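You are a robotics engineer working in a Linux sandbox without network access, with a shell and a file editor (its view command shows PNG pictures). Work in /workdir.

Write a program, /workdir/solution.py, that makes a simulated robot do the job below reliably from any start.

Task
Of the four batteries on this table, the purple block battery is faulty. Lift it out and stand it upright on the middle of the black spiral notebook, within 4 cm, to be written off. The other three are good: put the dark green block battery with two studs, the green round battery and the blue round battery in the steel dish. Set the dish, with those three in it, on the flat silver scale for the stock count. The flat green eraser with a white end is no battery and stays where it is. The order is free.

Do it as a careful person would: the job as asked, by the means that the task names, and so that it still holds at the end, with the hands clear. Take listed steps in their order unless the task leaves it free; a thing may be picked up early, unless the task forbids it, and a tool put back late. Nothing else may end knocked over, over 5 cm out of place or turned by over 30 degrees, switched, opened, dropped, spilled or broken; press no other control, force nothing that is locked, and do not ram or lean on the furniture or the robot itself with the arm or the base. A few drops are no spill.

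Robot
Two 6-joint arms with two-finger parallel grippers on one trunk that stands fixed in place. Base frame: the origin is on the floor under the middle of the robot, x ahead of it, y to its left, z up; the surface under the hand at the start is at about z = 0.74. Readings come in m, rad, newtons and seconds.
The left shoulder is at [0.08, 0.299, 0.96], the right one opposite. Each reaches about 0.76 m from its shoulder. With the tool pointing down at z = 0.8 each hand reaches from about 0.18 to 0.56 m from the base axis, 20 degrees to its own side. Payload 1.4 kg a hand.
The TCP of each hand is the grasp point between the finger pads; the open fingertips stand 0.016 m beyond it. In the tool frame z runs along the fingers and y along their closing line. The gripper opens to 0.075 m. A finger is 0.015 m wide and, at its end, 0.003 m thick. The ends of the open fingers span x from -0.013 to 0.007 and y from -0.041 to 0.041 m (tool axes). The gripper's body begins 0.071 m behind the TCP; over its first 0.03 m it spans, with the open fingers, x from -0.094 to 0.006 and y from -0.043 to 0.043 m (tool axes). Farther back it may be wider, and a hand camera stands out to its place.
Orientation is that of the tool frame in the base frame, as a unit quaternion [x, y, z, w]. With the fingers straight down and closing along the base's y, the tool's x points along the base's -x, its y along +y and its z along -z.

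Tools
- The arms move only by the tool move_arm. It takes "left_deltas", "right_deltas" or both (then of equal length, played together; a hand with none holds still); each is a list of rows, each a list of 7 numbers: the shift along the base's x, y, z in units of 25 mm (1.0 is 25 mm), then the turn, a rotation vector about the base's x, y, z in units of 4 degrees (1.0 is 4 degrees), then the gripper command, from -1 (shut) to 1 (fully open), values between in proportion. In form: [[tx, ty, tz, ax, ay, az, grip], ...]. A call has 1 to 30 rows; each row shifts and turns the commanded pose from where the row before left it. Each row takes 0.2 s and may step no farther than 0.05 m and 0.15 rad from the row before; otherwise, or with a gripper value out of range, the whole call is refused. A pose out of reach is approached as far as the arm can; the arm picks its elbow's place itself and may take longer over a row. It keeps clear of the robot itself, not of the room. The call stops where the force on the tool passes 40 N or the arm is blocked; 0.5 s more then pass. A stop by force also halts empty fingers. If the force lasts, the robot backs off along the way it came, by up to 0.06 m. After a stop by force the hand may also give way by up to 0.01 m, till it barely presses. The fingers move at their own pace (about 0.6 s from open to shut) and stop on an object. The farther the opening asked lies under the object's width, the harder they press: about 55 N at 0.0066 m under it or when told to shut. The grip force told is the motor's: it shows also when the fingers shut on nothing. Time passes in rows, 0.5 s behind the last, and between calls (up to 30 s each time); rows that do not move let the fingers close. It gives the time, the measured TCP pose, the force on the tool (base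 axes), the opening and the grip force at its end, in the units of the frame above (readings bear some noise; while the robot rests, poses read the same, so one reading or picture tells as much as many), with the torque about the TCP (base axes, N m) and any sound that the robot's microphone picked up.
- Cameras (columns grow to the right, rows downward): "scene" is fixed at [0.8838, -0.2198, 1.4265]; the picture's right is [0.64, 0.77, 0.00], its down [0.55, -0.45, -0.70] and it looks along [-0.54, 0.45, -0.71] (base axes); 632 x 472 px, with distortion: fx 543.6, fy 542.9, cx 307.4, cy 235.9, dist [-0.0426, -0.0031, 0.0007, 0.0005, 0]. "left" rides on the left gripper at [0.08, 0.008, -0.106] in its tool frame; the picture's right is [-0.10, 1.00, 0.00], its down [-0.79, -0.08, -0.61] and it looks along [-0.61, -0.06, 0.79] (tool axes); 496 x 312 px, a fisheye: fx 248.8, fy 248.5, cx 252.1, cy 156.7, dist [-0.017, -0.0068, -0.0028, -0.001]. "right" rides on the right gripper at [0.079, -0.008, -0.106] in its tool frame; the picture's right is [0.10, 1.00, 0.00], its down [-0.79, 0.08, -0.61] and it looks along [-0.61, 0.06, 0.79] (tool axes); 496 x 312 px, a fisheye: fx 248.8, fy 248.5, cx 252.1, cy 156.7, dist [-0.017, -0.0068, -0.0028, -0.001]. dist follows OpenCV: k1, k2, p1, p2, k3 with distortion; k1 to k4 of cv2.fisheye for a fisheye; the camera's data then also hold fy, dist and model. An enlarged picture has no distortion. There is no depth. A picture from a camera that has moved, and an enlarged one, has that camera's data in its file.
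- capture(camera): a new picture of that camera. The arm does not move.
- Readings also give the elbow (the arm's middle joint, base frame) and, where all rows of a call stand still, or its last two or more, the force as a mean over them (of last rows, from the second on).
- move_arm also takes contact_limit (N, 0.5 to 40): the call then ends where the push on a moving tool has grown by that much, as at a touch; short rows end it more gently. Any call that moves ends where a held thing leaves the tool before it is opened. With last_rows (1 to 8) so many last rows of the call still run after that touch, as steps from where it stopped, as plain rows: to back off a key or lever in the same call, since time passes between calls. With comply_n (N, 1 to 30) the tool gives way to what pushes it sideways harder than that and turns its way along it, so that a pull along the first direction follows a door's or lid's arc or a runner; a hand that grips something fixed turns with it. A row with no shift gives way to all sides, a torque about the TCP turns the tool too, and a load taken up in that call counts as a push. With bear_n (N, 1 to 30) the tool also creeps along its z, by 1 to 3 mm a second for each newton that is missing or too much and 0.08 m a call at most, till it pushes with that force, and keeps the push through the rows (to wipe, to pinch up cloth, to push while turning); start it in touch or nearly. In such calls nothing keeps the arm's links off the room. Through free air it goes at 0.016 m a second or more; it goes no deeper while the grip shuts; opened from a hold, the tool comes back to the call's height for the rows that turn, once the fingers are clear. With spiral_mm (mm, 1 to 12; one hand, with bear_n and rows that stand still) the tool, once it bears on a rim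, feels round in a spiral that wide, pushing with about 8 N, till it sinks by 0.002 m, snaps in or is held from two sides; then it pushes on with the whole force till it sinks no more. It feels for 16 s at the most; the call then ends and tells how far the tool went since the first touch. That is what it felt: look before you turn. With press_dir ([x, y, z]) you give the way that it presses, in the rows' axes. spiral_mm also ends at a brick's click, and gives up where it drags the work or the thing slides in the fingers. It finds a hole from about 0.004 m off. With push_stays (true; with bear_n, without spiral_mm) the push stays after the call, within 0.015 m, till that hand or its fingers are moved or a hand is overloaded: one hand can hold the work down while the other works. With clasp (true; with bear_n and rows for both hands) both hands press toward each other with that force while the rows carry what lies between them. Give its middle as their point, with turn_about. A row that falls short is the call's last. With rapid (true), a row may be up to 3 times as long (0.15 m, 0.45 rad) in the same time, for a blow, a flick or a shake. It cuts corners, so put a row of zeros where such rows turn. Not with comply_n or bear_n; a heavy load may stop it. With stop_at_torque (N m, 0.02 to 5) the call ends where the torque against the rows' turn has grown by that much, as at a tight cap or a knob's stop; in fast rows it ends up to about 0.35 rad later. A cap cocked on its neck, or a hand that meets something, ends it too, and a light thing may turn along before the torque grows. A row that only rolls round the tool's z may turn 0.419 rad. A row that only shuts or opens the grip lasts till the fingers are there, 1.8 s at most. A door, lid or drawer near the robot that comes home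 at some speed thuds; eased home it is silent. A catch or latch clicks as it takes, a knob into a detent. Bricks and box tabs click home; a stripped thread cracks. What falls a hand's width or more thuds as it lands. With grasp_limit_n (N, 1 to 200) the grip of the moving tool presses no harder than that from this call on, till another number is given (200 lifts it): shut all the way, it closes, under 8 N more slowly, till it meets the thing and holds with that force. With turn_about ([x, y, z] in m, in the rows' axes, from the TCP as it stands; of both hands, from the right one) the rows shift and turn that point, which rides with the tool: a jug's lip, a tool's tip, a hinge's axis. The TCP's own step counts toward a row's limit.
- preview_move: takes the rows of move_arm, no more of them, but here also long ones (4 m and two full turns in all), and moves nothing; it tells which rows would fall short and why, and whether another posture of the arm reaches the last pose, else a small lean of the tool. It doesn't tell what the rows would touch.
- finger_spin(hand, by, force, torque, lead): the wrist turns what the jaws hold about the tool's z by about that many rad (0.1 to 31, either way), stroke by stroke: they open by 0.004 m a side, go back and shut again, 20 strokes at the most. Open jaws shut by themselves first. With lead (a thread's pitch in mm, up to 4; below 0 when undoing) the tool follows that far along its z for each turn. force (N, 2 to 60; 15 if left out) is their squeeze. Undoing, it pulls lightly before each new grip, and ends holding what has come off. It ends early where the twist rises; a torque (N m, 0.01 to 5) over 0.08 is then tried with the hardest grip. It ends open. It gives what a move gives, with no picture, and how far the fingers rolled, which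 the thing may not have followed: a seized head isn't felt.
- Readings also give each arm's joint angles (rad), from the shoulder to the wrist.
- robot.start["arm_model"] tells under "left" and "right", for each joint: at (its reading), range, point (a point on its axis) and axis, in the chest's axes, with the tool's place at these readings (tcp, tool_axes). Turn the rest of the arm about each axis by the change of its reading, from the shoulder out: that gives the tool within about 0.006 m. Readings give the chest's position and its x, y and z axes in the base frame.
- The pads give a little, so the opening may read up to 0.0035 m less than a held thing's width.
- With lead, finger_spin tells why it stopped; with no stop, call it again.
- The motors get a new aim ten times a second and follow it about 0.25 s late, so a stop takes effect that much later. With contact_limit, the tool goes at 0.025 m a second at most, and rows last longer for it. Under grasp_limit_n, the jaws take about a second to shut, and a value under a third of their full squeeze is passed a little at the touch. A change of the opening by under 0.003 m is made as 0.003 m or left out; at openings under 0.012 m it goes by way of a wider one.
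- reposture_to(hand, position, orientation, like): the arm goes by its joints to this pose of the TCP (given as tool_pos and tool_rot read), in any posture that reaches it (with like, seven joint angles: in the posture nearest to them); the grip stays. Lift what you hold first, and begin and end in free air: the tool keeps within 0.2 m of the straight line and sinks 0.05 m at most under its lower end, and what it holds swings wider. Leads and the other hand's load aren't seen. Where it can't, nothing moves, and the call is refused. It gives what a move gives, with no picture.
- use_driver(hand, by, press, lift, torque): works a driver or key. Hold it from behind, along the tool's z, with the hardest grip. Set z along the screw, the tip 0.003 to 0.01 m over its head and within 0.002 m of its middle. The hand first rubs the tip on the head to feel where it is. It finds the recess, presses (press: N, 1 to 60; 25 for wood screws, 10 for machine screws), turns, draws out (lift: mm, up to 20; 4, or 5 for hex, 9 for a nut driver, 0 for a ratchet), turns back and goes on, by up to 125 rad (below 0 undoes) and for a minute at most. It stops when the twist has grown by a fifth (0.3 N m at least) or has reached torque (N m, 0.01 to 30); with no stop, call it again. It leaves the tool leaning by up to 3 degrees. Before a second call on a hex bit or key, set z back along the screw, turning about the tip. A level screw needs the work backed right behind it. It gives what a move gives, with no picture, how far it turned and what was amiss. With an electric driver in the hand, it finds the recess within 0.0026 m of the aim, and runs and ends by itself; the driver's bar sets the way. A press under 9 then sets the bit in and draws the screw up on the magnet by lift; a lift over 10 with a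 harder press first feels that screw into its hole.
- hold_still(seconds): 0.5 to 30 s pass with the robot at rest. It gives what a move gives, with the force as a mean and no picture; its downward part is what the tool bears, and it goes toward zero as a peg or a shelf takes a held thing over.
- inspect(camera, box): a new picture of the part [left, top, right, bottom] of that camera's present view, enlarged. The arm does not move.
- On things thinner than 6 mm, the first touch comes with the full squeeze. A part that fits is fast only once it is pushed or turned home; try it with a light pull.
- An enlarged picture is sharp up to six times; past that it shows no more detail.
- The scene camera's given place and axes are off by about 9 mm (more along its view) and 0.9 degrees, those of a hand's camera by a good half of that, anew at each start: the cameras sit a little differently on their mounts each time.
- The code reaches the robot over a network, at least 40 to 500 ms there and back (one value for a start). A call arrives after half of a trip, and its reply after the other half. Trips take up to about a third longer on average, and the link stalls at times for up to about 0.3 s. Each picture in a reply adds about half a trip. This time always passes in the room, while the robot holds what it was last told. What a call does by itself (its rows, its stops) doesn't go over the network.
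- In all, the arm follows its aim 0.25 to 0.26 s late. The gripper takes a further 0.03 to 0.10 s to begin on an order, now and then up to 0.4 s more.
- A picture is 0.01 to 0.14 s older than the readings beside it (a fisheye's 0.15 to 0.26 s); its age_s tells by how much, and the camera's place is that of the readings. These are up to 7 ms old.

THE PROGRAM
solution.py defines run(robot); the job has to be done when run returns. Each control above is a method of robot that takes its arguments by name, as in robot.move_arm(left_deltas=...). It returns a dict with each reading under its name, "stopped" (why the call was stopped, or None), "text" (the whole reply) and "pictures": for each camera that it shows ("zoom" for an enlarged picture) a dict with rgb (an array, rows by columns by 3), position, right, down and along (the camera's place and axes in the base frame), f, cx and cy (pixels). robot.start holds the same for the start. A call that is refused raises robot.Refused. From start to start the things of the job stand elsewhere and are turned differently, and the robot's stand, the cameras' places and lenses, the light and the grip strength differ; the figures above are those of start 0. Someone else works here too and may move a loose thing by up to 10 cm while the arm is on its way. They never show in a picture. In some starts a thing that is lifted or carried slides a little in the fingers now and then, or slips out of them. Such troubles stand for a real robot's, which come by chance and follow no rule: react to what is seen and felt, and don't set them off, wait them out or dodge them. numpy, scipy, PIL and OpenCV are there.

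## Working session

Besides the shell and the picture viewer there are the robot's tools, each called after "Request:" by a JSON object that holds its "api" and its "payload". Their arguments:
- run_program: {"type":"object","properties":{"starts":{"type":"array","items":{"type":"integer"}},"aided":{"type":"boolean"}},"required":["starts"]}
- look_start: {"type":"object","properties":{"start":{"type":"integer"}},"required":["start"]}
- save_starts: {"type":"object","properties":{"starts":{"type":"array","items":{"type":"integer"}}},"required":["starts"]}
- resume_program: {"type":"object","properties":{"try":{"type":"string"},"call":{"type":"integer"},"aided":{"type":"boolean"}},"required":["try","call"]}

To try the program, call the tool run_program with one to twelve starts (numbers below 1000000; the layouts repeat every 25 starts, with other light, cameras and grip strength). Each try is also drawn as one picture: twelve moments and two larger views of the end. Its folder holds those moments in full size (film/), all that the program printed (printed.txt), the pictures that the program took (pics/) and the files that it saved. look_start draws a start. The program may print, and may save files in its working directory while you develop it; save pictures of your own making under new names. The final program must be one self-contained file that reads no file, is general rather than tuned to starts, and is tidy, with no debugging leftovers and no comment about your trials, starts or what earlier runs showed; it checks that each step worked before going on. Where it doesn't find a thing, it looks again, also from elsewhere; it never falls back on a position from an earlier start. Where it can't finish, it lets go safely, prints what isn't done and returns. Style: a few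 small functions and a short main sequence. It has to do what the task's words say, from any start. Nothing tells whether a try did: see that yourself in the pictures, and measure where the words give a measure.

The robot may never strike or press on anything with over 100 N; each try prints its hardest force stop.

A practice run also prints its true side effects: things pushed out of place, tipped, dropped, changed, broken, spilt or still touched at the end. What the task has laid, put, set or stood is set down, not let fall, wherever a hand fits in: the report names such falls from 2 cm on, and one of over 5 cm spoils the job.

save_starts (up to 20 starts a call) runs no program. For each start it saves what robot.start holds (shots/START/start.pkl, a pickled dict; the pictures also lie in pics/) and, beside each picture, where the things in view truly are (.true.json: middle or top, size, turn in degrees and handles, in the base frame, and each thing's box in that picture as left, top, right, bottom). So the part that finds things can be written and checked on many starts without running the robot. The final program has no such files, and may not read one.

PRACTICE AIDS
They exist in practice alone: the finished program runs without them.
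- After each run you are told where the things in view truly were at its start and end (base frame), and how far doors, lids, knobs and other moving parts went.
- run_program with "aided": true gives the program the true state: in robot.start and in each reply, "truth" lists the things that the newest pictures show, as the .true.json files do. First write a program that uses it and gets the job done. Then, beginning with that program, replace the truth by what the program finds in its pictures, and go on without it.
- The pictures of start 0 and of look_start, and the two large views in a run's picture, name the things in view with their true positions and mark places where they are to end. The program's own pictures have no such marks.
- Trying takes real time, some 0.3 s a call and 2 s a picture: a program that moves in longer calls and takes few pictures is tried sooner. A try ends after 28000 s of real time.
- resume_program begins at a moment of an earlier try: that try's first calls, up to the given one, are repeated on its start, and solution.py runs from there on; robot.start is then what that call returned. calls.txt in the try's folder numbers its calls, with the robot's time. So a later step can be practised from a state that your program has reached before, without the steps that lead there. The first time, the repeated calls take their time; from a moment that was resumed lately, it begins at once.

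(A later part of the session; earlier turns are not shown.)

Request:
{"api": "run_program", "payload": {"starts": [0,3,4,12,16,19], "aided": true}}

```text
start 0: the program ran to its end; ended at 443 s after 314 calls; force stops 0; side effects: none; picture: runs/008_start0/film.png
truly, at the start (base frame, m): purple nine volt battery middle [0.462, 0.253, 0.764], turned -7.0 degrees; notebook middle [0.5, 0.481, 0.746], turned 11.0 degrees; green nine volt battery middle [0.293, 0.202, 0.764], turned 11.0 degrees; steel parts dish middle [0.585, 0.214, 0.761], turned 91.0 degrees; aa battery middle [0.39, 0.315, 0.747], turned -119.0 degrees; aa battery middle [0.383, 0.12, 0.747], turned 127.0 degrees; bench scale pan top [0.548, 0.038, 0.758], turned -90.0 degrees; eraser middle [0.35, 0.018, 0.746], turned -90.0 degrees; bench scale tare button middle [0.444, -0.017, 0.759], slid to -0.0 (shut 0.0, open 0.002); bench scale middle [0.53, 0.038, 0.749], turned -90.0 degrees
truly, at the end (base frame, m): purple nine volt battery middle [0.498, 0.481, 0.777], turned 15.0 degrees; notebook middle [0.5, 0.481, 0.746], turned 11.0 degrees; green nine volt battery middle [0.603, 0.031, 0.796], turned -164.0 degrees; steel parts dish middle [0.569, 0.02, 0.779], turned 50.0 degrees; aa battery middle [0.574, 0.039, 0.779], turned 117.0 degrees; aa battery middle [0.596, 0.058, 0.779], turned 155.0 degrees; bench scale pan top [0.548, 0.038, 0.758], turned -90.0 degrees
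truly, parts that move: bench scale tare button slides from 0 (shut) to 2 (open) mm: -0 at the start, -0 to -0 on the way, -0 at the end; far swivel chair seat turns from 0 (shut) to 360 (open) degrees: 0 at the start, 0 to 0 on the way, 0 at the end
stopped in row 3 (right hand): limit 
  #301 r n=5 d=[12.3  6.6 -9. ] g=-1.00 12-> t=420.9 [0.5177, 0.0054, 0.8269] F[-0.7, -0.5, 0.8] gap 0.0025 stopped in row 3 (right hand): limit 
  #302 r n=5 d=[12.2  7.  -8.5] g=-1.00 12-> t=422.0 [0.5176, 0.005, 0.8263] F[6.5, 4.9, 1.9] gap 0.0025 stopped in row 3 (right hand): limit 
  #303 r n=4 d=[12.3  7.4 -7.9] g=-1.00 12-> t=423.5 [0.5152, 0.0032, 0.8253] F[-5.2, -2.5, 0.0] gap 0.0025 stopped in row 4 (right hand): limit 
  #304 r n=12 d=[0. 0. 0.] g=-1.00 B-> t=426.5 [0.5155, 0.0038, 0.8248] F[2.2, 1.7, 2.2] gap 0.0025  
SET DOWN miss 0.0184 xy [-0.0144 -0.0086  0.0184]
  #305 r n=2 d=[0. 0. 0.] g=-0.44 -> t=427.6 [0.5131, 0.0018, 0.8192] F[-0.1, -0.3, 1.4] gap 0.0216  
  #306 r n=2 d=[-0.  0. 25.] g=-0.44 -> t=428.6 [0.5151, 0.0029, 0.8364] F[-5.3, -3.4, -1.6] gap 0.0215  
  #307 r n=2 d=[-2.  -1.1 25.1] g=-0.44 -> t=429.6 [0.5151, 0.0028, 0.8661] F[4.7, 1.6, 0.2] gap 0.0215  
  #308 l n=11 d=[-291.9  146.5  -35.1] g=1.00 -> t=432.4 [0.04, 0.5608, 0.9415] F[0.5, 4.5, -1.1] gap 0.0750  
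  #309 r n=17 d=[-107.5 -507.2   39.3] g=-0.44 -> t=436.9 [0.4077, -0.5058, 0.9018] F[6.6, -4.3, 0.4] gap 0.0215  
  #310 r n=16 d=[-368.3  -54.8   34.7] g=-0.44 -> t=440.7 [0.0403, -0.5619, 0.9387] F[-0.5, -4.0, 0.5] gap 0.0215  
  #311 capture {'camera': 'scene'}
      TRUE purple [0.498, 0.481, 0.777] t0; notebook [0.5, 0.481, 0.746] t0; green [0.603, 0.031, 0.796] t0; steel [0.569, 0.02, 0.779] t0; aa [0.574, 0.039, 0.779] t116; aa [0.596, 0.058, 0.779] t128
  #312 inspect {'camera': 'scene', 'box': [177, 241, 252, 316]}
  #313 inspect {'camera': 'scene', 'box': [269, 320, 354, 406]}
  #314 inspect {'camera': 'scene', 'box': [435, 165, 500, 229]}
  seen by scene
      eraser [0.3493 0.0256 0.7459] yaw 90 m 1.00
      purple block battery [0.5011 0.4755 0.7753] yaw 17 m 0.94
      blue round battery [0.5896 0.0557 0.7791] yaw -25 m 0.82
SURVEY offset {'left': array([-0.002 , -0.0056,  0.0045]), 'right': array([-0.0042, -0.0293, -0.0115])}
      eraser [0.3493 0.0256 0.7459] yaw 90 m 1.00
      purple block battery [0.5011 0.4755 0.7753] yaw 17 m 0.94
      blue round battery [0.567  0.0434 0.7791] yaw -3 m 1.00
      notebook [0.5078 0.4739 0.7465] yaw 12 m 0.38
      scale [0.5272 0.0338 0.749 ] yaw -0 m 0.71
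      dish [0.5603 0.0175 0.779 ] yaw 0 m 0.42
      green round battery [0.535  0.0198 0.7791] yaw -39 m 1.00
      green block battery [0.5801 0.0197 0.7945] yaw 18 m 1.00
The job is done.
real time 437 s, cpu 36 s

start 3: the program ran to its end; ended at 876 s after 582 calls; force stops 0; side effects: none; picture: runs/008_start3/film.png
truly, at the start (base frame, m): purple nine volt battery middle [0.273, -0.145, 0.764], turned 53.0 degrees; notebook middle [0.391, 0.113, 0.746], turned -84.0 degrees; green nine volt battery middle [0.291, -0.188, 0.764], turned -161.0 degrees; steel parts dish middle [0.505, -0.114, 0.761], turned 81.0 degrees; aa battery middle [0.356, -0.051, 0.747], turned 126.0 degrees; aa battery middle [0.369, -0.25, 0.747], turned 68.0 degrees; bench scale pan top [0.548, -0.353, 0.758], turned -90.0 degrees; eraser middle [0.35, -0.373, 0.746], turned -90.0 degrees; bench scale tare button middle [0.444, -0.408, 0.759], slid to -0.0 (shut 0.0, open 0.002); bench scale middle [0.53, -0.353, 0.749], turned -90.0 degrees
truly, at the end (base frame, m): purple nine volt battery middle [0.404, 0.119, 0.777], turned 166.0 degrees; notebook middle [0.391, 0.113, 0.746], turned -84.0 degrees; green nine volt battery middle [0.563, -0.344, 0.78], turned 22.0 degrees; steel parts dish middle [0.55, -0.337, 0.779], turned 105.0 degrees; aa battery middle [0.511, -0.305, 0.779], turned 50.0 degrees; aa battery middle [0.519, -0.338, 0.779], turned 86.0 degrees; bench scale pan top [0.548, -0.353, 0.758], turned -90.0 degrees; eraser middle [0.35, -0.373, 0.746], turned -90.0 degrees; bench scale tare button middle [0.444, -0.408, 0.759], slid to -0.0 (shut 0.0, open 0.002); bench scale middle [0.53, -0.353, 0.749], turned -90.0 degrees
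truly, parts that move: bench scale tare button slides from 0 (shut) to 2 (open) mm: -0 at the start, -0 to -0 on the way, -0 at the end
.82
  #573 r n=7 d=[ 122.4 -163.6   -0.5] g=1.00 -> t=868.3 [0.3447, -0.2129, 0.9791] F[1.5, 0.1, -0.7] gap 0.0749  
  #574 capture {'camera': 'right'}
      TRUE purple [0.404, 0.119, 0.777] t0; notebook [0.391, 0.113, 0.746] t0; green [0.563, -0.344, 0.78] t90; steel [0.55, -0.337, 0.779] t0; aa [0.511, -0.305, 0.779] t179; aa [0.519, -0.338, 0.779] t39; eraser [0.35, -0.373, 0.746] t0; bench [0.53, -0.353, 0.749] t0
  #575 inspect {'camera': 'right', 'box': [92, 0, 204, 112]}
  #576 inspect {'camera': 'right', 'box': [113, 99, 191, 178]}
  #577 inspect {'camera': 'right', 'box': [88, 116, 163, 191]}
  #578 inspect {'camera': 'right', 'box': [361, 132, 432, 204]}
  seen by right
      blue round battery [ 0.5047 -0.3188  0.7655] yaw 85 m 0.97
      eraser [ 0.3316 -0.3422  0.7354] yaw 89 m 0.97
      purple block battery [0.392  0.1306 0.7643] yaw -17 m 0.91
      green round battery [ 0.4998 -0.2869  0.7647] yaw 48 m 0.79
      green block battery [ 0.5492 -0.3296  0.7661] yaw 22 m 0.78 LYING z=[ 0.4 -0.9  0. ]
  #579 r n=7 d=[  -8.3 -203.8    0.9] g=1.00 -> t=874.0 [0.3359, -0.4165, 0.9815] F[-2.8, 2.1, -2.0] gap 0.0749  
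  #580 capture {'camera': 'right'}
      TRUE purple [0.404, 0.119, 0.777] t0; notebook [0.391, 0.113, 0.746] t0; green [0.563, -0.344, 0.78] t90; steel [0.55, -0.337, 0.779] t0; aa [0.511, -0.305, 0.779] t179; aa [0.519, -0.338, 0.779] t39; eraser [0.35, -0.373, 0.746] t0; bench [0.53, -0.353, 0.749] t0
  #581 inspect {'camera': 'right', 'box': [234, 0, 335, 100]}
  #582 inspect {'camera': 'right', 'box': [309, 107, 385, 184]}
  seen by right
      green round battery [ 0.4941 -0.2953  0.7655] yaw 49 m 1.00
      eraser [ 0.3316 -0.3536  0.7301] yaw 89 m 0.99
SURVEY offset {'left': array([-0.0223,  0.0195, -0.0139]), 'right': array([-0.0223,  0.0195, -0.0139])}
      green round battery [ 0.4915 -0.2788  0.7652] yaw 49 m 0.95
      eraser [ 0.3295 -0.3393  0.7463] yaw 90 m 1.00
      blue round battery [ 0.4967 -0.3118  0.7652] yaw 86 m 0.95
      purple block battery [0.3876 0.1505 0.7757] yaw 165 m 1.00
      green block battery [ 0.5401 -0.3216  0.7662] yaw 23 m 0.80 LYING z=[ 0.4 -0.9  0. ]
      notebook [0.3747 0.1409 0.7465] yaw -84 m 0.67
      scale [ 0.511  -0.3336  0.749 ] yaw -1 m 0.56
Not done: the blue round battery is not seen on or in the dish; the green round battery is not seen on or in the dish; the green block battery is not seen on or in the dish; the dish is not seen on or in the scale
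real time 828 s, cpu 98 s

start 4: the program ran to its end; ended at 377 s after 311 calls; force stops 0; side effects: none; picture: runs/008_start4/film.png
truly, at the start (base frame, m): purple nine volt battery middle [0.376, -0.001, 0.764], turned 118.0 degrees; notebook middle [0.514, 0.121, 0.746], turned -170.0 degrees; green nine volt battery middle [0.31, -0.32, 0.764], turned 48.0 degrees; steel parts dish middle [0.595, -0.121, 0.761], turned 105.0 degrees; aa battery middle [0.407, -0.051, 0.747], turned -165.0 degrees; aa battery middle [0.3, -0.267, 0.747], turned 175.0 degrees; bench scale pan top [0.548, -0.334, 0.758], turned -90.0 degrees; eraser middle [0.35, -0.354, 0.746], turned -90.0 degrees; bench scale tare button middle [0.444, -0.389, 0.759], slid to -0.0 (shut 0.0, open 0.002); bench scale middle [0.53, -0.334, 0.749], turned -90.0 degrees
truly, at the end (base frame, m): purple nine volt battery middle [0.507, 0.122, 0.777], turned 167.0 degrees; notebook middle [0.514, 0.121, 0.746], turned -170.0 degrees; green nine volt battery middle [0.55, -0.357, 0.796], turned -14.0 degrees; steel parts dish middle [0.556, -0.344, 0.779], turned 73.0 degrees; aa battery middle [0.557, -0.335, 0.779], turned -171.0 degrees; aa battery middle [0.3, -0.267, 0.747], turned 175.0 degrees; bench scale pan top [0.548, -0.334, 0.758], turned -90.0 degrees; eraser middle [0.35, -0.354, 0.746], turned -90.0 degrees
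truly, parts that move: bench scale tare button slides from 0 (shut) to 2 (open) mm: -0 at the start, -0 to -0 on the way, -0 at the end
509] F[-2.5, 1.0, -3.5] gap 0.0031  
  #298 r n=1 d=[ 0.1 -0.1  0. ] g=-1.00 -> t=356.7 [0.4821, -0.3543, 0.85] F[-4.4, 2.0, -2.9] gap 0.0031  
  #299 r n=9 d=[ -0.3  -0.1 -40.5] g=-1.00 12-> t=359.1 [0.4841, -0.3554, 0.8128] F[0.7, 0.5, -0.3] gap 0.0031  
  #300 r n=12 d=[0. 0. 0.] g=-1.00 B-> t=362.1 [0.489, -0.3562, 0.806] F[-1.3, 0.3, 2.0] gap 0.0031  
  #301 r n=12 d=[0. 0. 0.] g=-1.00 B-> t=365.1 [0.4907, -0.356, 0.8035] F[-1.5, 0.9, 2.9] gap 0.0031  
SET DOWN miss 0.0060 xy [ 0.0089 -0.0016  0.006 ]
  #302 r n=2 d=[0. 0. 0.] g=-0.44 -> t=366.4 [0.4963, -0.3566, 0.8041] F[-1.1, 0.3, 2.4] gap 0.0209  
  #303 r n=2 d=[ 0.  0. 25.] g=-0.44 -> t=367.4 [0.4936, -0.3557, 0.8153] F[3.2, -0.8, -2.7] gap 0.0209  
  #304 r n=3 d=[ 2.7 -0.9 30. ] g=-0.44 -> t=368.6 [0.4988, -0.3568, 0.8464] F[2.8, -1.0, -2.4] gap 0.0209  
  #305 r n=1 d=[ 0.  0. 12.] g=-0.44 -> t=369.5 [0.4992, -0.3564, 0.8594] F[0.6, 0.0, -2.2] gap 0.0209  
  #306 r n=19 d=[-459.9 -202.7   80.5] g=-0.44 -> t=373.9 [0.0451, -0.561, 0.9467] F[0.0, -3.6, 1.1] gap 0.0209  
  #307 capture {'camera': 'scene'}
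      TRUE purple [0.507, 0.122, 0.777] t0; notebook [0.514, 0.121, 0.746] t0; green [0.55, -0.357, 0.796] t0; steel [0.556, -0.344, 0.779] t0; aa [0.557, -0.335, 0.779] t107; aa [0.3, -0.267, 0.747] t0; eraser [0.35, -0.354, 0.746] t0
  #308 inspect {'camera': 'scene', 'box': [145, 207, 198, 261]}
  #309 inspect {'camera': 'scene', 'box': [69, 234, 126, 292]}
  #310 inspect {'camera': 'scene', 'box': [193, 204, 245, 256]}
  #311 inspect {'camera': 'scene', 'box': [281, 315, 351, 385]}
  seen by scene
      eraser [ 0.36   -0.3603  0.7464] yaw 90 m 1.00
      purple block battery [0.514  0.1112 0.7753] yaw 170 m 0.98
      blue round battery [ 0.3024 -0.2845  0.7467] yaw -4 m 0.94
      green block battery [ 0.5595 -0.3691  0.7946] yaw 35 m 0.59
SURVEY offset {'left': array([0.007 , 0.0085, 0.0042]), 'right': array([ 0.0046, -0.0075, -0.0023])}
      eraser [ 0.36   -0.3603  0.7464] yaw 90 m 1.00
      purple block battery [0.514  0.1112 0.7753] yaw 170 m 0.98
      blue round battery [ 0.3024 -0.2845  0.7467] yaw -4 m 0.94
      green block battery [ 0.5607 -0.3804  0.7945] yaw -17 m 1.00
      notebook [0.52   0.1092 0.7465] yaw -169 m 0.69
      scale [ 0.5392 -0.3541  0.749 ] yaw 1 m 0.46
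      dish [ 0.5642 -0.3634  0.779 ] yaw 0 m 0.36
      green round battery [ 0.5574 -0.3399  0.7791] yaw 12 m 1.00
Not done: the blue round battery is not seen on or in the dish
real time 358 s, cpu 41 s

start 12: the program ran to its end; ended at 599 s after 412 calls; force stops 0; side effects: none; picture: runs/008_start12/film.png
truly, at the start (base frame, m): purple nine volt battery middle [0.368, 0.071, 0.764], turned 126.0 degrees; notebook middle [0.46, 0.262, 0.746], turned 64.0 degrees; green nine volt battery middle [0.384, -0.099, 0.764], turned -74.0 degrees; steel parts dish middle [0.659, 0.029, 0.761], turned -26.0 degrees; aa battery middle [0.445, 0.058, 0.747], turned -90.0 degrees; aa battery middle [0.326, -0.173, 0.747], turned -164.0 degrees; bench scale pan top [0.598, -0.246, 0.758], turned -90.0 degrees; eraser middle [0.4, -0.266, 0.746], turned -90.0 degrees; bench scale tare button middle [0.494, -0.301, 0.759], slid to -0.0 (shut 0.0, open 0.002); bench scale middle [0.58, -0.246, 0.749], turned -90.0 degrees
truly, at the end (base frame, m): purple nine volt battery middle [0.464, 0.273, 0.777], turned 89.0 degrees; notebook middle [0.46, 0.262, 0.746], turned 64.0 degrees; green nine volt battery middle [0.603, -0.263, 0.796], turned 59.0 degrees; steel parts dish middle [0.602, -0.271, 0.779], turned 57.0 degrees; aa battery middle [0.631, -0.244, 0.779], turned -47.0 degrees; aa battery middle [0.644, -0.294, 0.779], turned -118.0 degrees; bench scale pan top [0.598, -0.246, 0.758], turned -90.0 degrees
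truly, parts that move: bench scale tare button slides from 0 (shut) to 2 (open) mm: -0 at the start, -0 to -0 on the way, -0 at the end; far swivel chair seat turns from 0 (shut) to 360 (open) degrees: 0 at the start, 0 to 0 on the way, 0 at the end
 t=576.2 [0.5243, -0.2713, 0.8397] F[5.6, 1.0, -4.9] gap 0.0034  
  #399 r n=1 d=[ 3.8 -1.3  0. ] g=-1.00 -> t=576.9 [0.5276, -0.2714, 0.8432] F[-2.2, 0.2, -5.4] gap 0.0034  
  #400 r n=8 d=[  0.5  -1.2 -36.9] g=-1.00 12-> t=579.1 [0.5327, -0.2715, 0.8178] F[0.7, 0.1, -0.6] gap 0.0034  
  #401 r n=3 d=[ -4.6  -1.1 -11.5] g=-1.00 12-> t=580.2 [0.528, -0.2719, 0.8072] F[0.4, -0.5, -2.7] gap 0.0034  
  #402 r n=12 d=[0. 0. 0.] g=-1.00 B-> t=583.2 [0.534, -0.2713, 0.8025] F[-3.0, -1.4, 1.5] gap 0.0034  
  #403 r n=12 d=[0. 0. 0.] g=-1.00 B-> t=586.2 [0.535, -0.2712, 0.8015] F[-3.1, -0.3, 2.7] gap 0.0034  
SET DOWN miss 0.0072 xy [0.0069 0.0014 0.0072]
  #404 r n=2 d=[0. 0. 0.] g=-0.43 -> t=587.4 [0.5405, -0.2719, 0.8016] F[-2.7, 0.1, 2.4] gap 0.0214  
  #405 r n=2 d=[ 0.  0. 25.] g=-0.43 -> t=588.3 [0.5382, -0.2729, 0.8095] F[0.2, 0.0, -2.6] gap 0.0214  
  #406 r n=3 d=[ 2.3  1.  30. ] g=-0.43 -> t=589.5 [0.5451, -0.2722, 0.8453] F[-0.7, -0.1, -2.4] gap 0.0214  
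  #407 r n=27 d=[-505.9 -287.    94.8] g=-0.43 -> t=595.7 [0.0402, -0.5605, 0.9448] F[0.7, -1.4, 1.2] gap 0.0214  
  #408 capture {'camera': 'scene'}
      TRUE purple [0.464, 0.273, 0.777] t0; notebook [0.46, 0.262, 0.746] t0; green [0.603, -0.263, 0.796] t0; steel [0.602, -0.271, 0.779] t0; aa [0.631, -0.244, 0.779] t61; aa [0.644, -0.294, 0.779] t106
  #409 inspect {'camera': 'scene', 'box': [194, 255, 257, 318]}
  #410 inspect {'camera': 'scene', 'box': [259, 321, 327, 390]}
  #411 inspect {'camera': 'scene', 'box': [257, 356, 329, 428]}
  #412 inspect {'camera': 'scene', 'box': [407, 128, 460, 181]}
  seen by scene
      eraser [ 0.3975 -0.2525  0.7462] yaw 91 m 1.00
      purple block battery [0.4548 0.2892 0.7755] yaw 90 m 0.99
      blue round battery [ 0.6427 -0.2938  0.7792] yaw 63 m 0.97
      green round battery [ 0.6352 -0.2427  0.7792] yaw 133 m 0.96
SURVEY offset {'left': array([-0.0044,  0.0213, -0.0054]), 'right': array([-0.0008, -0.0032,  0.0009])}
      eraser [ 0.3975 -0.2525  0.7462] yaw 91 m 1.00
      purple block battery [0.4548 0.2892 0.7755] yaw 90 m 0.99
      blue round battery [ 0.6187 -0.2822  0.7791] yaw 47 m 1.00
      green round battery [ 0.6379 -0.2549  0.7791] yaw 106 m 1.00
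      notebook [0.452  0.2787 0.7465] yaw -115 m 0.52
      scale [ 0.5793 -0.2409  0.749 ] yaw 1 m 0.65
      dish [ 0.5985 -0.267   0.779 ] yaw 0 m 0.44
      green block battery [ 0.6034 -0.2584  0.7945] yaw 45 m 1.00
Not done: the dish is not seen on or in the scale
real time 588 s, cpu 71 s

start 16: the program ran to its end; ended at 651 s after 474 calls; force stops 0; side effects: none; picture: runs/008_start16/film.png
truly, at the start (base frame, m): purple nine volt battery middle [0.269, -0.078, 0.764], turned -7.0 degrees; notebook middle [0.389, 0.17, 0.746], turned 147.0 degrees; green nine volt battery middle [0.238, -0.17, 0.764], turned 58.0 degrees; steel parts dish middle [0.401, -0.066, 0.761], turned -75.0 degrees; aa battery middle [0.224, 0.037, 0.747], turned -37.0 degrees; aa battery middle [0.258, -0.239, 0.747], turned 107.0 degrees; bench scale pan top [0.415, -0.26, 0.758], turned -90.0 degrees; bench scale tare button middle [0.311, -0.315, 0.759], slid to -0.0 (shut 0.0, open 0.002); bench scale middle [0.397, -0.26, 0.749], turned -90.0 degrees; eraser middle [0.217, -0.28, 0.746], turned -90.0 degrees
truly, at the end (base frame, m): purple nine volt battery middle [0.399, 0.19, 0.777], turned -118.0 degrees; notebook middle [0.389, 0.17, 0.746], turned 147.0 degrees; green nine volt battery middle [0.482, -0.211, 0.796], turned -159.0 degrees; steel parts dish middle [0.464, -0.243, 0.779], turned -41.0 degrees; aa battery middle [0.224, 0.037, 0.747], turned -37.0 degrees; aa battery middle [0.508, -0.221, 0.779], turned 112.0 degrees; bench scale pan top [0.415, -0.26, 0.758], turned -90.0 degrees; eraser middle [0.217, -0.28, 0.746], turned -90.0 degrees; bench scale tare button middle [0.311, -0.315, 0.759], slid to -0.0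 (shut 0.0, open 0.002)
truly, parts that move: bench scale tare button slides from 0 (shut) to 2 (open) mm: -0 at the start, -0 to -0 on the way, -0 at the end
g=-1.00 12-> t=634.1 [0.4025, -0.2186, 0.8194] F[-1.5, -0.4, 3.2] gap 0.0046  
  #462 r n=3 d=[-3.  -2.  -9.6] g=-1.00 12-> t=635.4 [0.4011, -0.2191, 0.8151] F[-6.8, 1.2, 5.7] gap 0.0046  
  #463 r n=2 d=[-1.6 -1.5 -5.3] g=-1.00 12-> t=636.4 [0.4011, -0.2188, 0.8143] F[-7.2, 0.6, 8.6] gap 0.0046  
  #464 r n=12 d=[0. 0. 0.] g=-1.00 B-> t=639.4 [0.4014, -0.219, 0.8151] F[-7.1, 0.2, 5.6] gap 0.0046  
SET DOWN miss 0.0173 xy [0.0019 0.0016 0.0173]
  #465 r n=2 d=[0. 0. 0.] g=-0.40 -> t=640.6 [0.4022, -0.2222, 0.8107] F[-3.1, -0.9, 1.1] gap 0.0224  
  #466 r n=2 d=[-0.  0. 25.] g=-0.40 -> t=641.6 [0.4025, -0.2233, 0.8262] F[-1.8, 0.2, -1.9] gap 0.0224  
  #467 r n=2 d=[-0.3  1.1 26.5] g=-0.40 -> t=642.7 [0.4065, -0.222, 0.8549] F[4.6, 3.2, -1.8] gap 0.0224  
  #468 r n=24 d=[-367.2 -337.3   85.1] g=-0.40 -> t=648.2 [0.0405, -0.5617, 0.9444] F[0.7, -2.7, 1.2] gap 0.0224  
  #469 capture {'camera': 'scene'}
      TRUE purple [0.399, 0.19, 0.777] t0; notebook [0.389, 0.17, 0.746] t0; green [0.482, -0.211, 0.796] t0; steel [0.464, -0.243, 0.779] t0; aa [0.224, 0.037, 0.747] t0; aa [0.508, -0.221, 0.779] t81; eraser [0.217, -0.28, 0.746] t0
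  #470 inspect {'camera': 'scene', 'box': [279, 197, 343, 261]}
  #471 inspect {'camera': 'scene', 'box': [119, 253, 193, 327]}
  #472 inspect {'camera': 'scene', 'box': [221, 318, 307, 403]}
  #473 inspect {'camera': 'scene', 'box': [228, 337, 316, 425]}
  #474 inspect {'camera': 'scene', 'box': [405, 204, 470, 270]}
  seen by scene
      eraser [ 0.2226 -0.2828  0.7457] yaw 91 m 1.00
      blue round battery [ 0.508  -0.2271  0.779 ] yaw 113 m 1.00
      green round battery [0.2309 0.0203 0.7472] yaw 144 m 0.98
      purple block battery [0.3985 0.1788 0.7752] yaw 61 m 0.97
      green block battery [ 0.4845 -0.2226  0.7944] yaw 15 m 0.72
SURVEY offset {'left': array([-0.0227, -0.0205,  0.0243]), 'right': array([-0.0058, -0.0248, -0.0027])}
      eraser [ 0.2226 -0.2828  0.7457] yaw 91 m 1.00
      blue round battery [ 0.4979 -0.2852  0.7791] yaw 31 m 1.00
      green round battery [0.2309 0.0203 0.7472] yaw 144 m 0.98
      purple block battery [0.3985 0.1788 0.7752] yaw 61 m 0.97
      green block battery [ 0.4903 -0.2356  0.7945] yaw -5 m 1.00
      notebook [0.3887 0.1585 0.7465] yaw -32 m 0.59
      scale [ 0.4003 -0.2709  0.749 ] yaw 2 m 0.53
      dish [ 0.4675 -0.2555  0.779 ] yaw 0 m 0.63
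Not done: the green round battery is not seen on or in the dish; the dish is not seen on or in the scale
real time 634 s, cpu 78 s

start 19: the program ran to its end; ended at 598 s after 403 calls; force stops 0; side effects: none; picture: runs/008_start19/film.png
truly, at the start (base frame, m): purple nine volt battery middle [0.269, 0.004, 0.764], turned 131.0 degrees; notebook middle [0.352, 0.318, 0.746], turned 133.0 degrees; green nine volt battery middle [0.287, -0.1, 0.764], turned 135.0 degrees; steel parts dish middle [0.553, -0.01, 0.761], turned -110.0 degrees; aa battery middle [0.255, 0.064, 0.747], turned -59.0 degrees; aa battery middle [0.23, -0.104, 0.747], turned 111.0 degrees; bench scale pan top [0.461, -0.21, 0.758], turned -90.0 degrees; eraser middle [0.263, -0.23, 0.746], turned -90.0 degrees; bench scale tare button middle [0.357, -0.265, 0.759], slid to -0.0 (shut 0.0, open 0.002); bench scale middle [0.443, -0.21, 0.749], turned -90.0 degrees
truly, at the end (base frame, m): purple nine volt battery middle [0.357, 0.328, 0.777], turned 108.0 degrees; notebook middle [0.352, 0.318, 0.746], turned 133.0 degrees; green nine volt battery middle [0.507, -0.165, 0.796], turned -62.0 degrees; steel parts dish middle [0.495, -0.201, 0.779], turned -65.0 degrees; aa battery middle [0.533, -0.187, 0.779], turned -91.0 degrees; aa battery middle [0.498, -0.183, 0.779], turned 119.0 degrees; bench scale pan top [0.461, -0.21, 0.758], turned -90.0 degrees
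truly, parts that move: bench scale tare button slides from 0 (shut) to 2 (open) mm: -0 at the start, -0 to -0 on the way, -0 at the end; far swivel chair seat turns from 0 (shut) to 360 (open) degrees: 0 at the start, 0 to 0 on the way, 0 at the end
.2135  0.749 ] -> dish [ 0.4873 -0.214   0.779 ] yaw 0 m 0.09
  #390 r n=5 d=[32.6  0.3 -5.5] g=-1.00 -> t=577.0 [0.421, -0.1915, 0.8344] F[-9.1, -1.6, -3.6] gap 0.0051  
  #391 r n=1 d=[ 3.4 -0.4  0. ] g=-1.00 -> t=577.8 [0.4253, -0.1909, 0.8341] F[-6.1, -3.3, -3.7] gap 0.0051  
  #392 r n=8 d=[ -0.9  -1.  -37. ] g=-1.00 12-> t=580.1 [0.4271, -0.1905, 0.8016] F[-0.6, -0.6, -2.0] gap 0.0051  
  #393 r n=12 d=[0. 0. 0.] g=-1.00 B-> t=583.2 [0.4289, -0.1894, 0.7926] F[-2.9, -0.3, 2.5] gap 0.0051  
  #394 r n=12 d=[0. 0. 0.] g=-1.00 B-> t=586.2 [0.4289, -0.1893, 0.7914] F[-1.9, 0.3, 3.6] gap 0.0051  
SET DOWN miss 0.0063 xy [0.0045 0.0026 0.0063]
  #395 r n=2 d=[0. 0. 0.] g=-0.38 -> t=587.4 [0.4369, -0.1877, 0.7921] F[-1.7, -0.6, 2.2] gap 0.0231  
  #396 r n=2 d=[ 0.  0. 25.] g=-0.38 -> t=588.5 [0.4325, -0.192, 0.8023] F[-0.2, -0.2, -3.1] gap 0.0231  
  #397 r n=3 d=[ 4.4  4.3 30. ] g=-0.38 -> t=589.7 [0.4397, -0.1881, 0.8358] F[1.9, 1.1, -2.0] gap 0.0231  
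  #398 r n=25 d=[-400.2 -371.   104. ] g=-0.38 -> t=595.5 [0.0445, -0.559, 0.9454] F[0.4, -0.2, -1.5] gap 0.0231  
  #399 capture {'camera': 'scene'}
      TRUE purple [0.357, 0.328, 0.777] t0; notebook [0.352, 0.318, 0.746] t0; green [0.507, -0.165, 0.796] t0; steel [0.495, -0.201, 0.779] t0; aa [0.533, -0.187, 0.779] t124; aa [0.498, -0.183, 0.779] t114
  #400 inspect {'camera': 'scene', 'box': [167, 217, 219, 269]}
  #401 inspect {'camera': 'scene', 'box': [160, 287, 218, 345]}
  #402 inspect {'camera': 'scene', 'box': [144, 298, 203, 358]}
  #403 inspect {'camera': 'scene', 'box': [406, 257, 462, 313]}
  seen by scene
      eraser [ 0.2563 -0.22    0.7462] yaw 90 m 1.00
      purple block battery [0.3551 0.3268 0.7754] yaw 106 m 0.99
      green round battery [ 0.5275 -0.1938  0.7793] yaw 90 m 0.97
      green block battery [ 0.5032 -0.1664  0.7946] yaw 114 m 0.84
SURVEY offset {'left': array([ 0.0013,  0.0128, -0.0046]), 'right': array([-0.0044, -0.0002,  0.0101])}
      eraser [ 0.2563 -0.22    0.7462] yaw 90 m 1.00
      purple block battery [0.3551 0.3268 0.7754] yaw 106 m 0.99
      green round battery [ 0.5166 -0.2158  0.7791] yaw 60 m 1.00
      green block battery [ 0.5165 -0.1859  0.7945] yaw 73 m 1.00
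      notebook [0.349  0.319  0.7465] yaw 132 m 0.59
      scale [ 0.4355 -0.2133  0.749 ] yaw -0 m 0.57
      dish [ 0.49   -0.2047  0.779 ] yaw 0 m 0.48
      blue round battery [ 0.4752 -0.1924  0.7791] yaw 91 m 1.00
Not done: the dish is not seen on or in the scale
real time 570 s, cpu 46 s
```

```bash
cd /workdir; for d in runs/008_*; do echo $d; grep -h "Setback\|real time\|Not done\|job is\|Traceback\|NO PLAN" $d/printed.txt; done
```

```text
runs/008_start0
The job is done.
real time 437 s, cpu 36 s
runs/008_start12
NO PLAN blue round battery
NO PLAN green round battery
NO PLAN blue round battery
NO PLAN green round battery
Not done: the dish is not seen on or in the scale
real time 588 s, cpu 71 s
runs/008_start16
Setback: the purple block battery is 3 cm from where it was expected
Setback: the fingers did not close on the purple block battery
NO PLAN purple block battery
Setback: the blue round battery is 4 cm from where it was expected
Setback: the left hand's camera does not show the green round battery
Setback: the left hand's camera does not show the green round battery
Setback: the left hand's camera does not show the green round battery
Setback: the left hand's camera does not show the green round battery
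Setback: the left hand's camera does not show the green round battery
Setback: the left hand's camera does not show the green round battery
Setback: the left hand's camera does not show the green round battery
Not done: the green round battery is not seen on or in the dish; the dish is not seen on or in the scale
real time 634 s, cpu 78 s
runs/008_start19
Not done: the dish is not seen on or in the scale
real time 570 s, cpu 46 s
runs/008_start3
Setback: the purple block battery is 3 cm from where it was expected
NO PLAN green block battery
Setback: the dish is 4 cm from where it was expected
Setback: the blue round battery is 4 cm from where it was expected
Setback: the dish is 4 cm from where it was expected
Not done: the blue round battery is not seen on or in the dish; the green round battery is not seen on or in the dish; the green block battery is not seen on or in the dish; the dish is not seen on or in the scale
real time 828 s, cpu 98 s
runs/008_start4
Setback: the blue round battery is 3 cm from where it was expected
Setback: the blue round battery is not between the fingers
Setback: the right hand's camera does not show the blue round battery
Setback: the blue round battery is not between the fingers
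Setback: the blue round battery is not between the fingers
Setback: the right hand's camera does not show the blue round battery
Setback: the right hand's camera does not show the blue round battery
Not done: the blue round battery is not seen on or in the dish
real time 358 s, cpu 41 s
```

```bash
cd /workdir; cat > dev/tr.sh <<'E'
#!/bin/bash
# tr.sh run from_pattern nlines
f=/workdir/runs/$1/trace.txt; [ -f $f ] || f=/workdir/runs/$1/printed.txt
awk -v pat="$2" '$0 ~ pat {f=1} f' $f | grep -v "inspect" | awk '/^SURVEY/{print; s=1; next} s&&/^      [a-z]/{next} {s=0; print}' | awk '/seen by scene/{s=1; next} s&&/^      [a-z]/{next} {s=0; print}' | head -n $3 | cut -c1-${4:-190}
E
bash dev/tr.sh 008_start4 "PLAN blue" 62 230
```

```text
PLAN blue round battery right pos [ 0.3044 -0.2847  0.7588] z [-0.26  0.02 -0.97] y [0.08 1.   0.  ] gap 0.036 -> [ 0.5842 -0.1509  0.7733] z [ 0.17 -0.2  -0.97] y [-0.76 -0.65  0.  ] dish cost 5.6 0.1s
  #41 r n=15 d=[ 258.8  264.3 -102.3] g=1.00 -> t=61.5 [0.2983, -0.2957, 0.8403] F[-1.1, -0.3, 0.6] gap 0.0750  
  #42 capture {'camera': 'right'}
      TRUE purple [0.507, 0.122, 0.777] t0; notebook [0.514, 0.121, 0.746] t0; green [0.31, -0.32, 0.764] t0; steel [0.595, -0.121, 0.761] t0; aa [0.407, -0.051, 0.747] t0; aa [0.3, -0.267, 0.747] t0; eraser [0.35, -0.354, 0.746] 
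  seen by right
      blue round battery [ 0.3032 -0.2564  0.7467] yaw -9 m 0.93
      green block battery [ 0.3188 -0.3129  0.758 ] yaw 51 m 0.66
  #45 r n=15 d=[-259.  -263.4   99.6] g=1.00 -> t=65.8 [0.0411, -0.5566, 0.9347] F[0.4, 1.1, -0.7] gap 0.0750  
  #46 capture {'camera': 'scene'}
      TRUE purple [0.507, 0.122, 0.777] t0; notebook [0.514, 0.121, 0.746] t0; green [0.31, -0.32, 0.764] t0; steel [0.595, -0.121, 0.761] t0; aa [0.407, -0.051, 0.747] t0; aa [0.3, -0.267, 0.747] t0; eraser [0.35, -0.354, 0.746] 
SURVEY offset {'left': array([0.007 , 0.0085, 0.0042]), 'right': array([0.007 , 0.0085, 0.0042])}
Setback: the blue round battery is 3 cm from where it was expected
  #52 capture {'camera': 'scene'}
      TRUE purple [0.507, 0.122, 0.777] t0; notebook [0.514, 0.121, 0.746] t0; green [0.31, -0.32, 0.764] t0; steel [0.595, -0.121, 0.761] t0; aa [0.407, -0.051, 0.747] t0; aa [0.3, -0.267, 0.747] t0; eraser [0.35, -0.354, 0.746] 
SURVEY offset {'left': array([0.007 , 0.0085, 0.0042]), 'right': array([ 0.0061, -0.0197,  0.0041])}
PLAN blue round battery right pos [ 0.2991 -0.2843  0.759 ] z [ 0.41 -0.03 -0.91] y [0.08 1.   0.  ] gap 0.046 -> [ 0.583  -0.1163  0.7735] z [ 0.31  0.26 -0.91] y [-0.65  0.76  0.  ] dish cost 5.9 0.1s
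  #58 r n=16 d=[251.9 292.  -95.8] g=1.00 -> t=76.7 [0.2906, -0.2668, 0.8431] F[5.6, 1.8, 0.6] gap 0.0750  
  #59 capture {'camera': 'right'}
      TRUE purple [0.507, 0.122, 0.777] t0; notebook [0.514, 0.121, 0.746] t0; green [0.31, -0.32, 0.764] t0; steel [0.595, -0.121, 0.761] t0; aa [0.407, -0.051, 0.747] t0; aa [0.3, -0.267, 0.747] t0; eraser [0.35, -0.354, 0.746] 
  seen by right
      blue round battery [ 0.3072 -0.282   0.7462] yaw 172 m 0.89
      green block battery [ 0.3196 -0.338   0.7619] yaw 56 m 0.65
LINE UP blue round battery [ 0.3023 -0.2846  0.7466] yaw 172 m 0.89 offset [ 0.0013 -0.0222  0.0045] mount [ 0.0008  0.0034 -0.0004]
PLAN blue round battery right pos [ 0.2991 -0.2841  0.759 ] z [ 0.4  -0.06 -0.91] y [0.15 0.99 0.  ] gap 0.036 -> [ 0.5944 -0.1589  0.7735] z [ 0.4  -0.06 -0.91] y [0.15 0.99 0.  ] dish cost 6.5 0.1s
  #62 r n=2 d=[7.2 4.9 0. ] g=-0.03 -> t=78.5 [0.2962, -0.2623, 0.8422] F[-5.4, -1.8, -0.6] gap 0.0361  
  #63 r n=13 d=[  1.6   0.4 -61. ] g=-0.03 12-> t=81.5 [0.3006, -0.2612, 0.7932] F[-0.2, 0.1, 1.8] gap 0.0361  OUT OF REACH
  #64 r n=3 d=[ -2.8  -0.7 -12. ] g=-0.03 12-> t=82.3 [0.3005, -0.2612, 0.7932] F[0.9, 0.0, 2.0] gap 0.0361  OUT OF REACH
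  #65 r n=3 d=[ -2.7  -0.7 -12. ] g=-0.03 12-> t=83.1 [0.3005, -0.2613, 0.7932] F[-0.5, -0.6, 1.3] gap 0.0361  OUT OF REACH
  #66 r n=3 d=[ -2.7  -0.6 -12. ] g=-0.03 12-> t=84.0 [0.3004, -0.2613, 0.7932] F[-0.7, 0.5, 2.1] gap 0.0361  OUT OF REACH
  #67 r n=3 d=[ -2.6  -0.6 -12. ] g=-0.03 12-> t=84.8 [0.3004, -0.2613, 0.7931] F[-0.1, 0.6, 1.9] gap 0.0361  OUT OF REACH
  #68 capture {'camera': 'right'}
      TRUE purple [0.507, 0.122, 0.777] t0; notebook [0.514, 0.121, 0.746] t0; green [0.31, -0.32, 0.764] t0; steel [0.595, -0.121, 0.761] t0; aa [0.407, -0.051, 0.747] t0; aa [0.3, -0.267, 0.747] t0; eraser [0.35, -0.354, 0.746] 
CLOSE blue round battery [ 0.3023 -0.2846  0.7466] yaw 172 m 0.86 offset [-0.0008 -0.0197  0.0057]
  #70 r n=1 d=[-0.5 -3.1  0. ] g=-0.03 -> t=86.0 [0.3, -0.2636, 0.7926] F[-0.5, 2.0, 0.7] gap 0.0361  
  #71 r n=7 d=[ -0.1  -0.8 -33.3] g=-0.03 12-> t=86.8 [0.2999, -0.2637, 0.7926] F[-0.1, 1.7, 1.6] gap 0.0361  OUT OF REACH
  #72 r n=7 d=[ -0.   -0.7 -33.3] g=-0.03 12-> t=87.6 [0.2999, -0.2637, 0.7926] F[-1.0, 1.8, 1.0] gap 0.0361  OUT OF REACH
  #73 r n=7 d=[ -0.   -0.7 -33.3] g=-0.03 12-> t=88.4 [0.2998, -0.2637, 0.7925] F[0.2, 1.5, 0.3] gap 0.0361  OUT OF REACH
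  #74 r n=7 d=[  0.1  -0.7 -33.2] g=-0.03 12-> t=89.2 [0.2998, -0.2637, 0.7925] F[-0.5, 1.0, 0.5] gap 0.0361  OUT OF REACH
  #75 r n=7 d=[  0.1  -0.7 -33.2] g=-0.03 12-> t=90.1 [0.2998, -0.2638, 0.7925] F[0.4, 0.9, 1.2] gap 0.0361  OUT OF REACH
  #76 r n=12 d=[0. 0. 0.] g=-0.03 B-> t=90.9 [0.2997, -0.2638, 0.7925] F[0.2, 1.1, 0.8] gap 0.0361  OUT OF REACH
  #77 r n=1 d=[ 0.2 -0.6  0. ] g=-0.03 -> t=91.8 [0.3004, -0.265, 0.7923] F[-0.6, -0.2, 2.4] gap 0.0361  
  #78 capture {'camera': 'right'}
      TRUE purple [0.507, 0.122, 0.777] t0; notebook [0.514, 0.121, 0.746] t0; green [0.31, -0.32, 0.764] t0; steel [0.595, -0.121, 0.761] t0; aa [0.407, -0.051, 0.747] t0; aa [0.3, -0.267, 0.747] t0; eraser [0.35, -0.354, 0.746] 
CLOSE blue round battery [ 0.3023 -0.2846  0.7466] yaw 172 m 0.70 offset [ 0.0087 -0.0207 -0.0035]
  #80 r n=1 d=[-10.    1.6   0. ] g=-0.03 -> t=92.9 [0.3004, -0.265, 0.7923] F[0.1, 1.2, 3.2] gap 0.0361  OUT OF REACH
  #81 r n=1 d=[-10.    1.6   0. ] g=-0.03 -> t=93.7 [0.3003, -0.265, 0.7922] F[-0.7, 0.4, 1.4] gap 0.0361  OUT OF REACH
  #82 r n=1 d=[-9.9  1.6  0. ] g=-0.03 -> t=94.6 [0.3003, -0.2651, 0.7922] F[-1.4, 1.2, 1.6] gap 0.0361  OUT OF REACH
  #83 r n=1 d=[-9.9  1.7  0. ] g=-0.03 -> t=95.6 [0.3003, -0.2651, 0.7922] F[-0.4, 0.7, 1.9] gap 0.0361  OUT OF REACH
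  #84 r n=1 d=[-9.9  1.7  0. ] g=-0.03 -> t=96.4 [0.3003, -0.2651, 0.7922] F[-1.0, 0.6, 1.1] gap 0.0361  OUT OF REACH
  #85 r n=6 d=[ -9.9   1.7 -23.7] g=-0.03 12-> t=97.2 [0.3002, -0.2651, 0.7922] F[-1.3, 0.8, 2.3] gap 0.0361  OUT OF REACH
  #86 r n=6 d=[ -9.8   1.7 -23.7] g=-0.03 12-> t=98.0 [0.3002, -0.2651, 0.7921] F[-1.1, 0.2, 1.8] gap 0.0361  OUT OF REACH
  #87 r n=6 d=[ -9.8   1.7 -23.6] g=-0.03 12-> t=98.9 [0.3002, -0.2651, 0.7921] F[-1.0, 0.9, 1.6] gap 0.0361  OUT OF REACH
  #88 r n=6 d=[ -9.8   1.7 -23.6] g=-0.03 12-> t=99.7 [0.3002, -0.2651, 0.7921] F[-1.1, 1.0, 2.2] gap 0.0361  OUT OF REACH
  #89 r n=6 d=[ -9.8   1.7 -23.6] g=-0.03 12-> t=100.5 [0.3002, -0.2651, 0.7921] F[-1.3, 1.5, 1.3] gap 0.0361  OUT OF REACH
  #90 r n=12 d=[0. 0. 0.] g=-0.03 B-> t=101.3 [0.3001, -0.2652, 0.7921] F[-1.1, -0.1, 2.5] gap 0.0361  OUT OF REACH
  #91 r n=1 d=[0.  0.  9.1] g=-0.03 -> t=102.2 [0.2955, -0.2662, 0.7959] F[2.7, 1.8, -4.1] gap 0.0361  
  #92 r n=1 d=[-5.1  2.8  5.3] g=-0.03 -> t=103.0 [0.2967, -0.2633, 0.8049] F[5.3, -0.1, -1.8] gap 0.0361  
  #93 r n=1 d=[-6.3 -0.1  0. ] g=-0.03 -> t=103.8 [0.2904, -0.2619, 0.8052] F[3.7, -0.8, -2.0] gap 0.0361  
  #94 capture {'camera': 'right'}
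      TRUE purple [0.507, 0.122, 0.777] t0; notebook [0.514, 0.121, 0.746] t0; green [0.31, -0.32, 0.764] t0; steel [0.595, -0.121, 0.761] t0; aa [0.407, -0.051, 0.747] t0; aa [0.3, -0.267, 0.747] t0; eraser [0.35, -0.354, 0.746] 
Setback: the blue round battery is not between the fingers
  #96 r n=2 d=[ 0.  0. 25.] g=-0.03 -> t=105.4 [0.285, -0.2631, 0.8271] F[-2.1, -1.8, -1.8] gap 0.0361  
```

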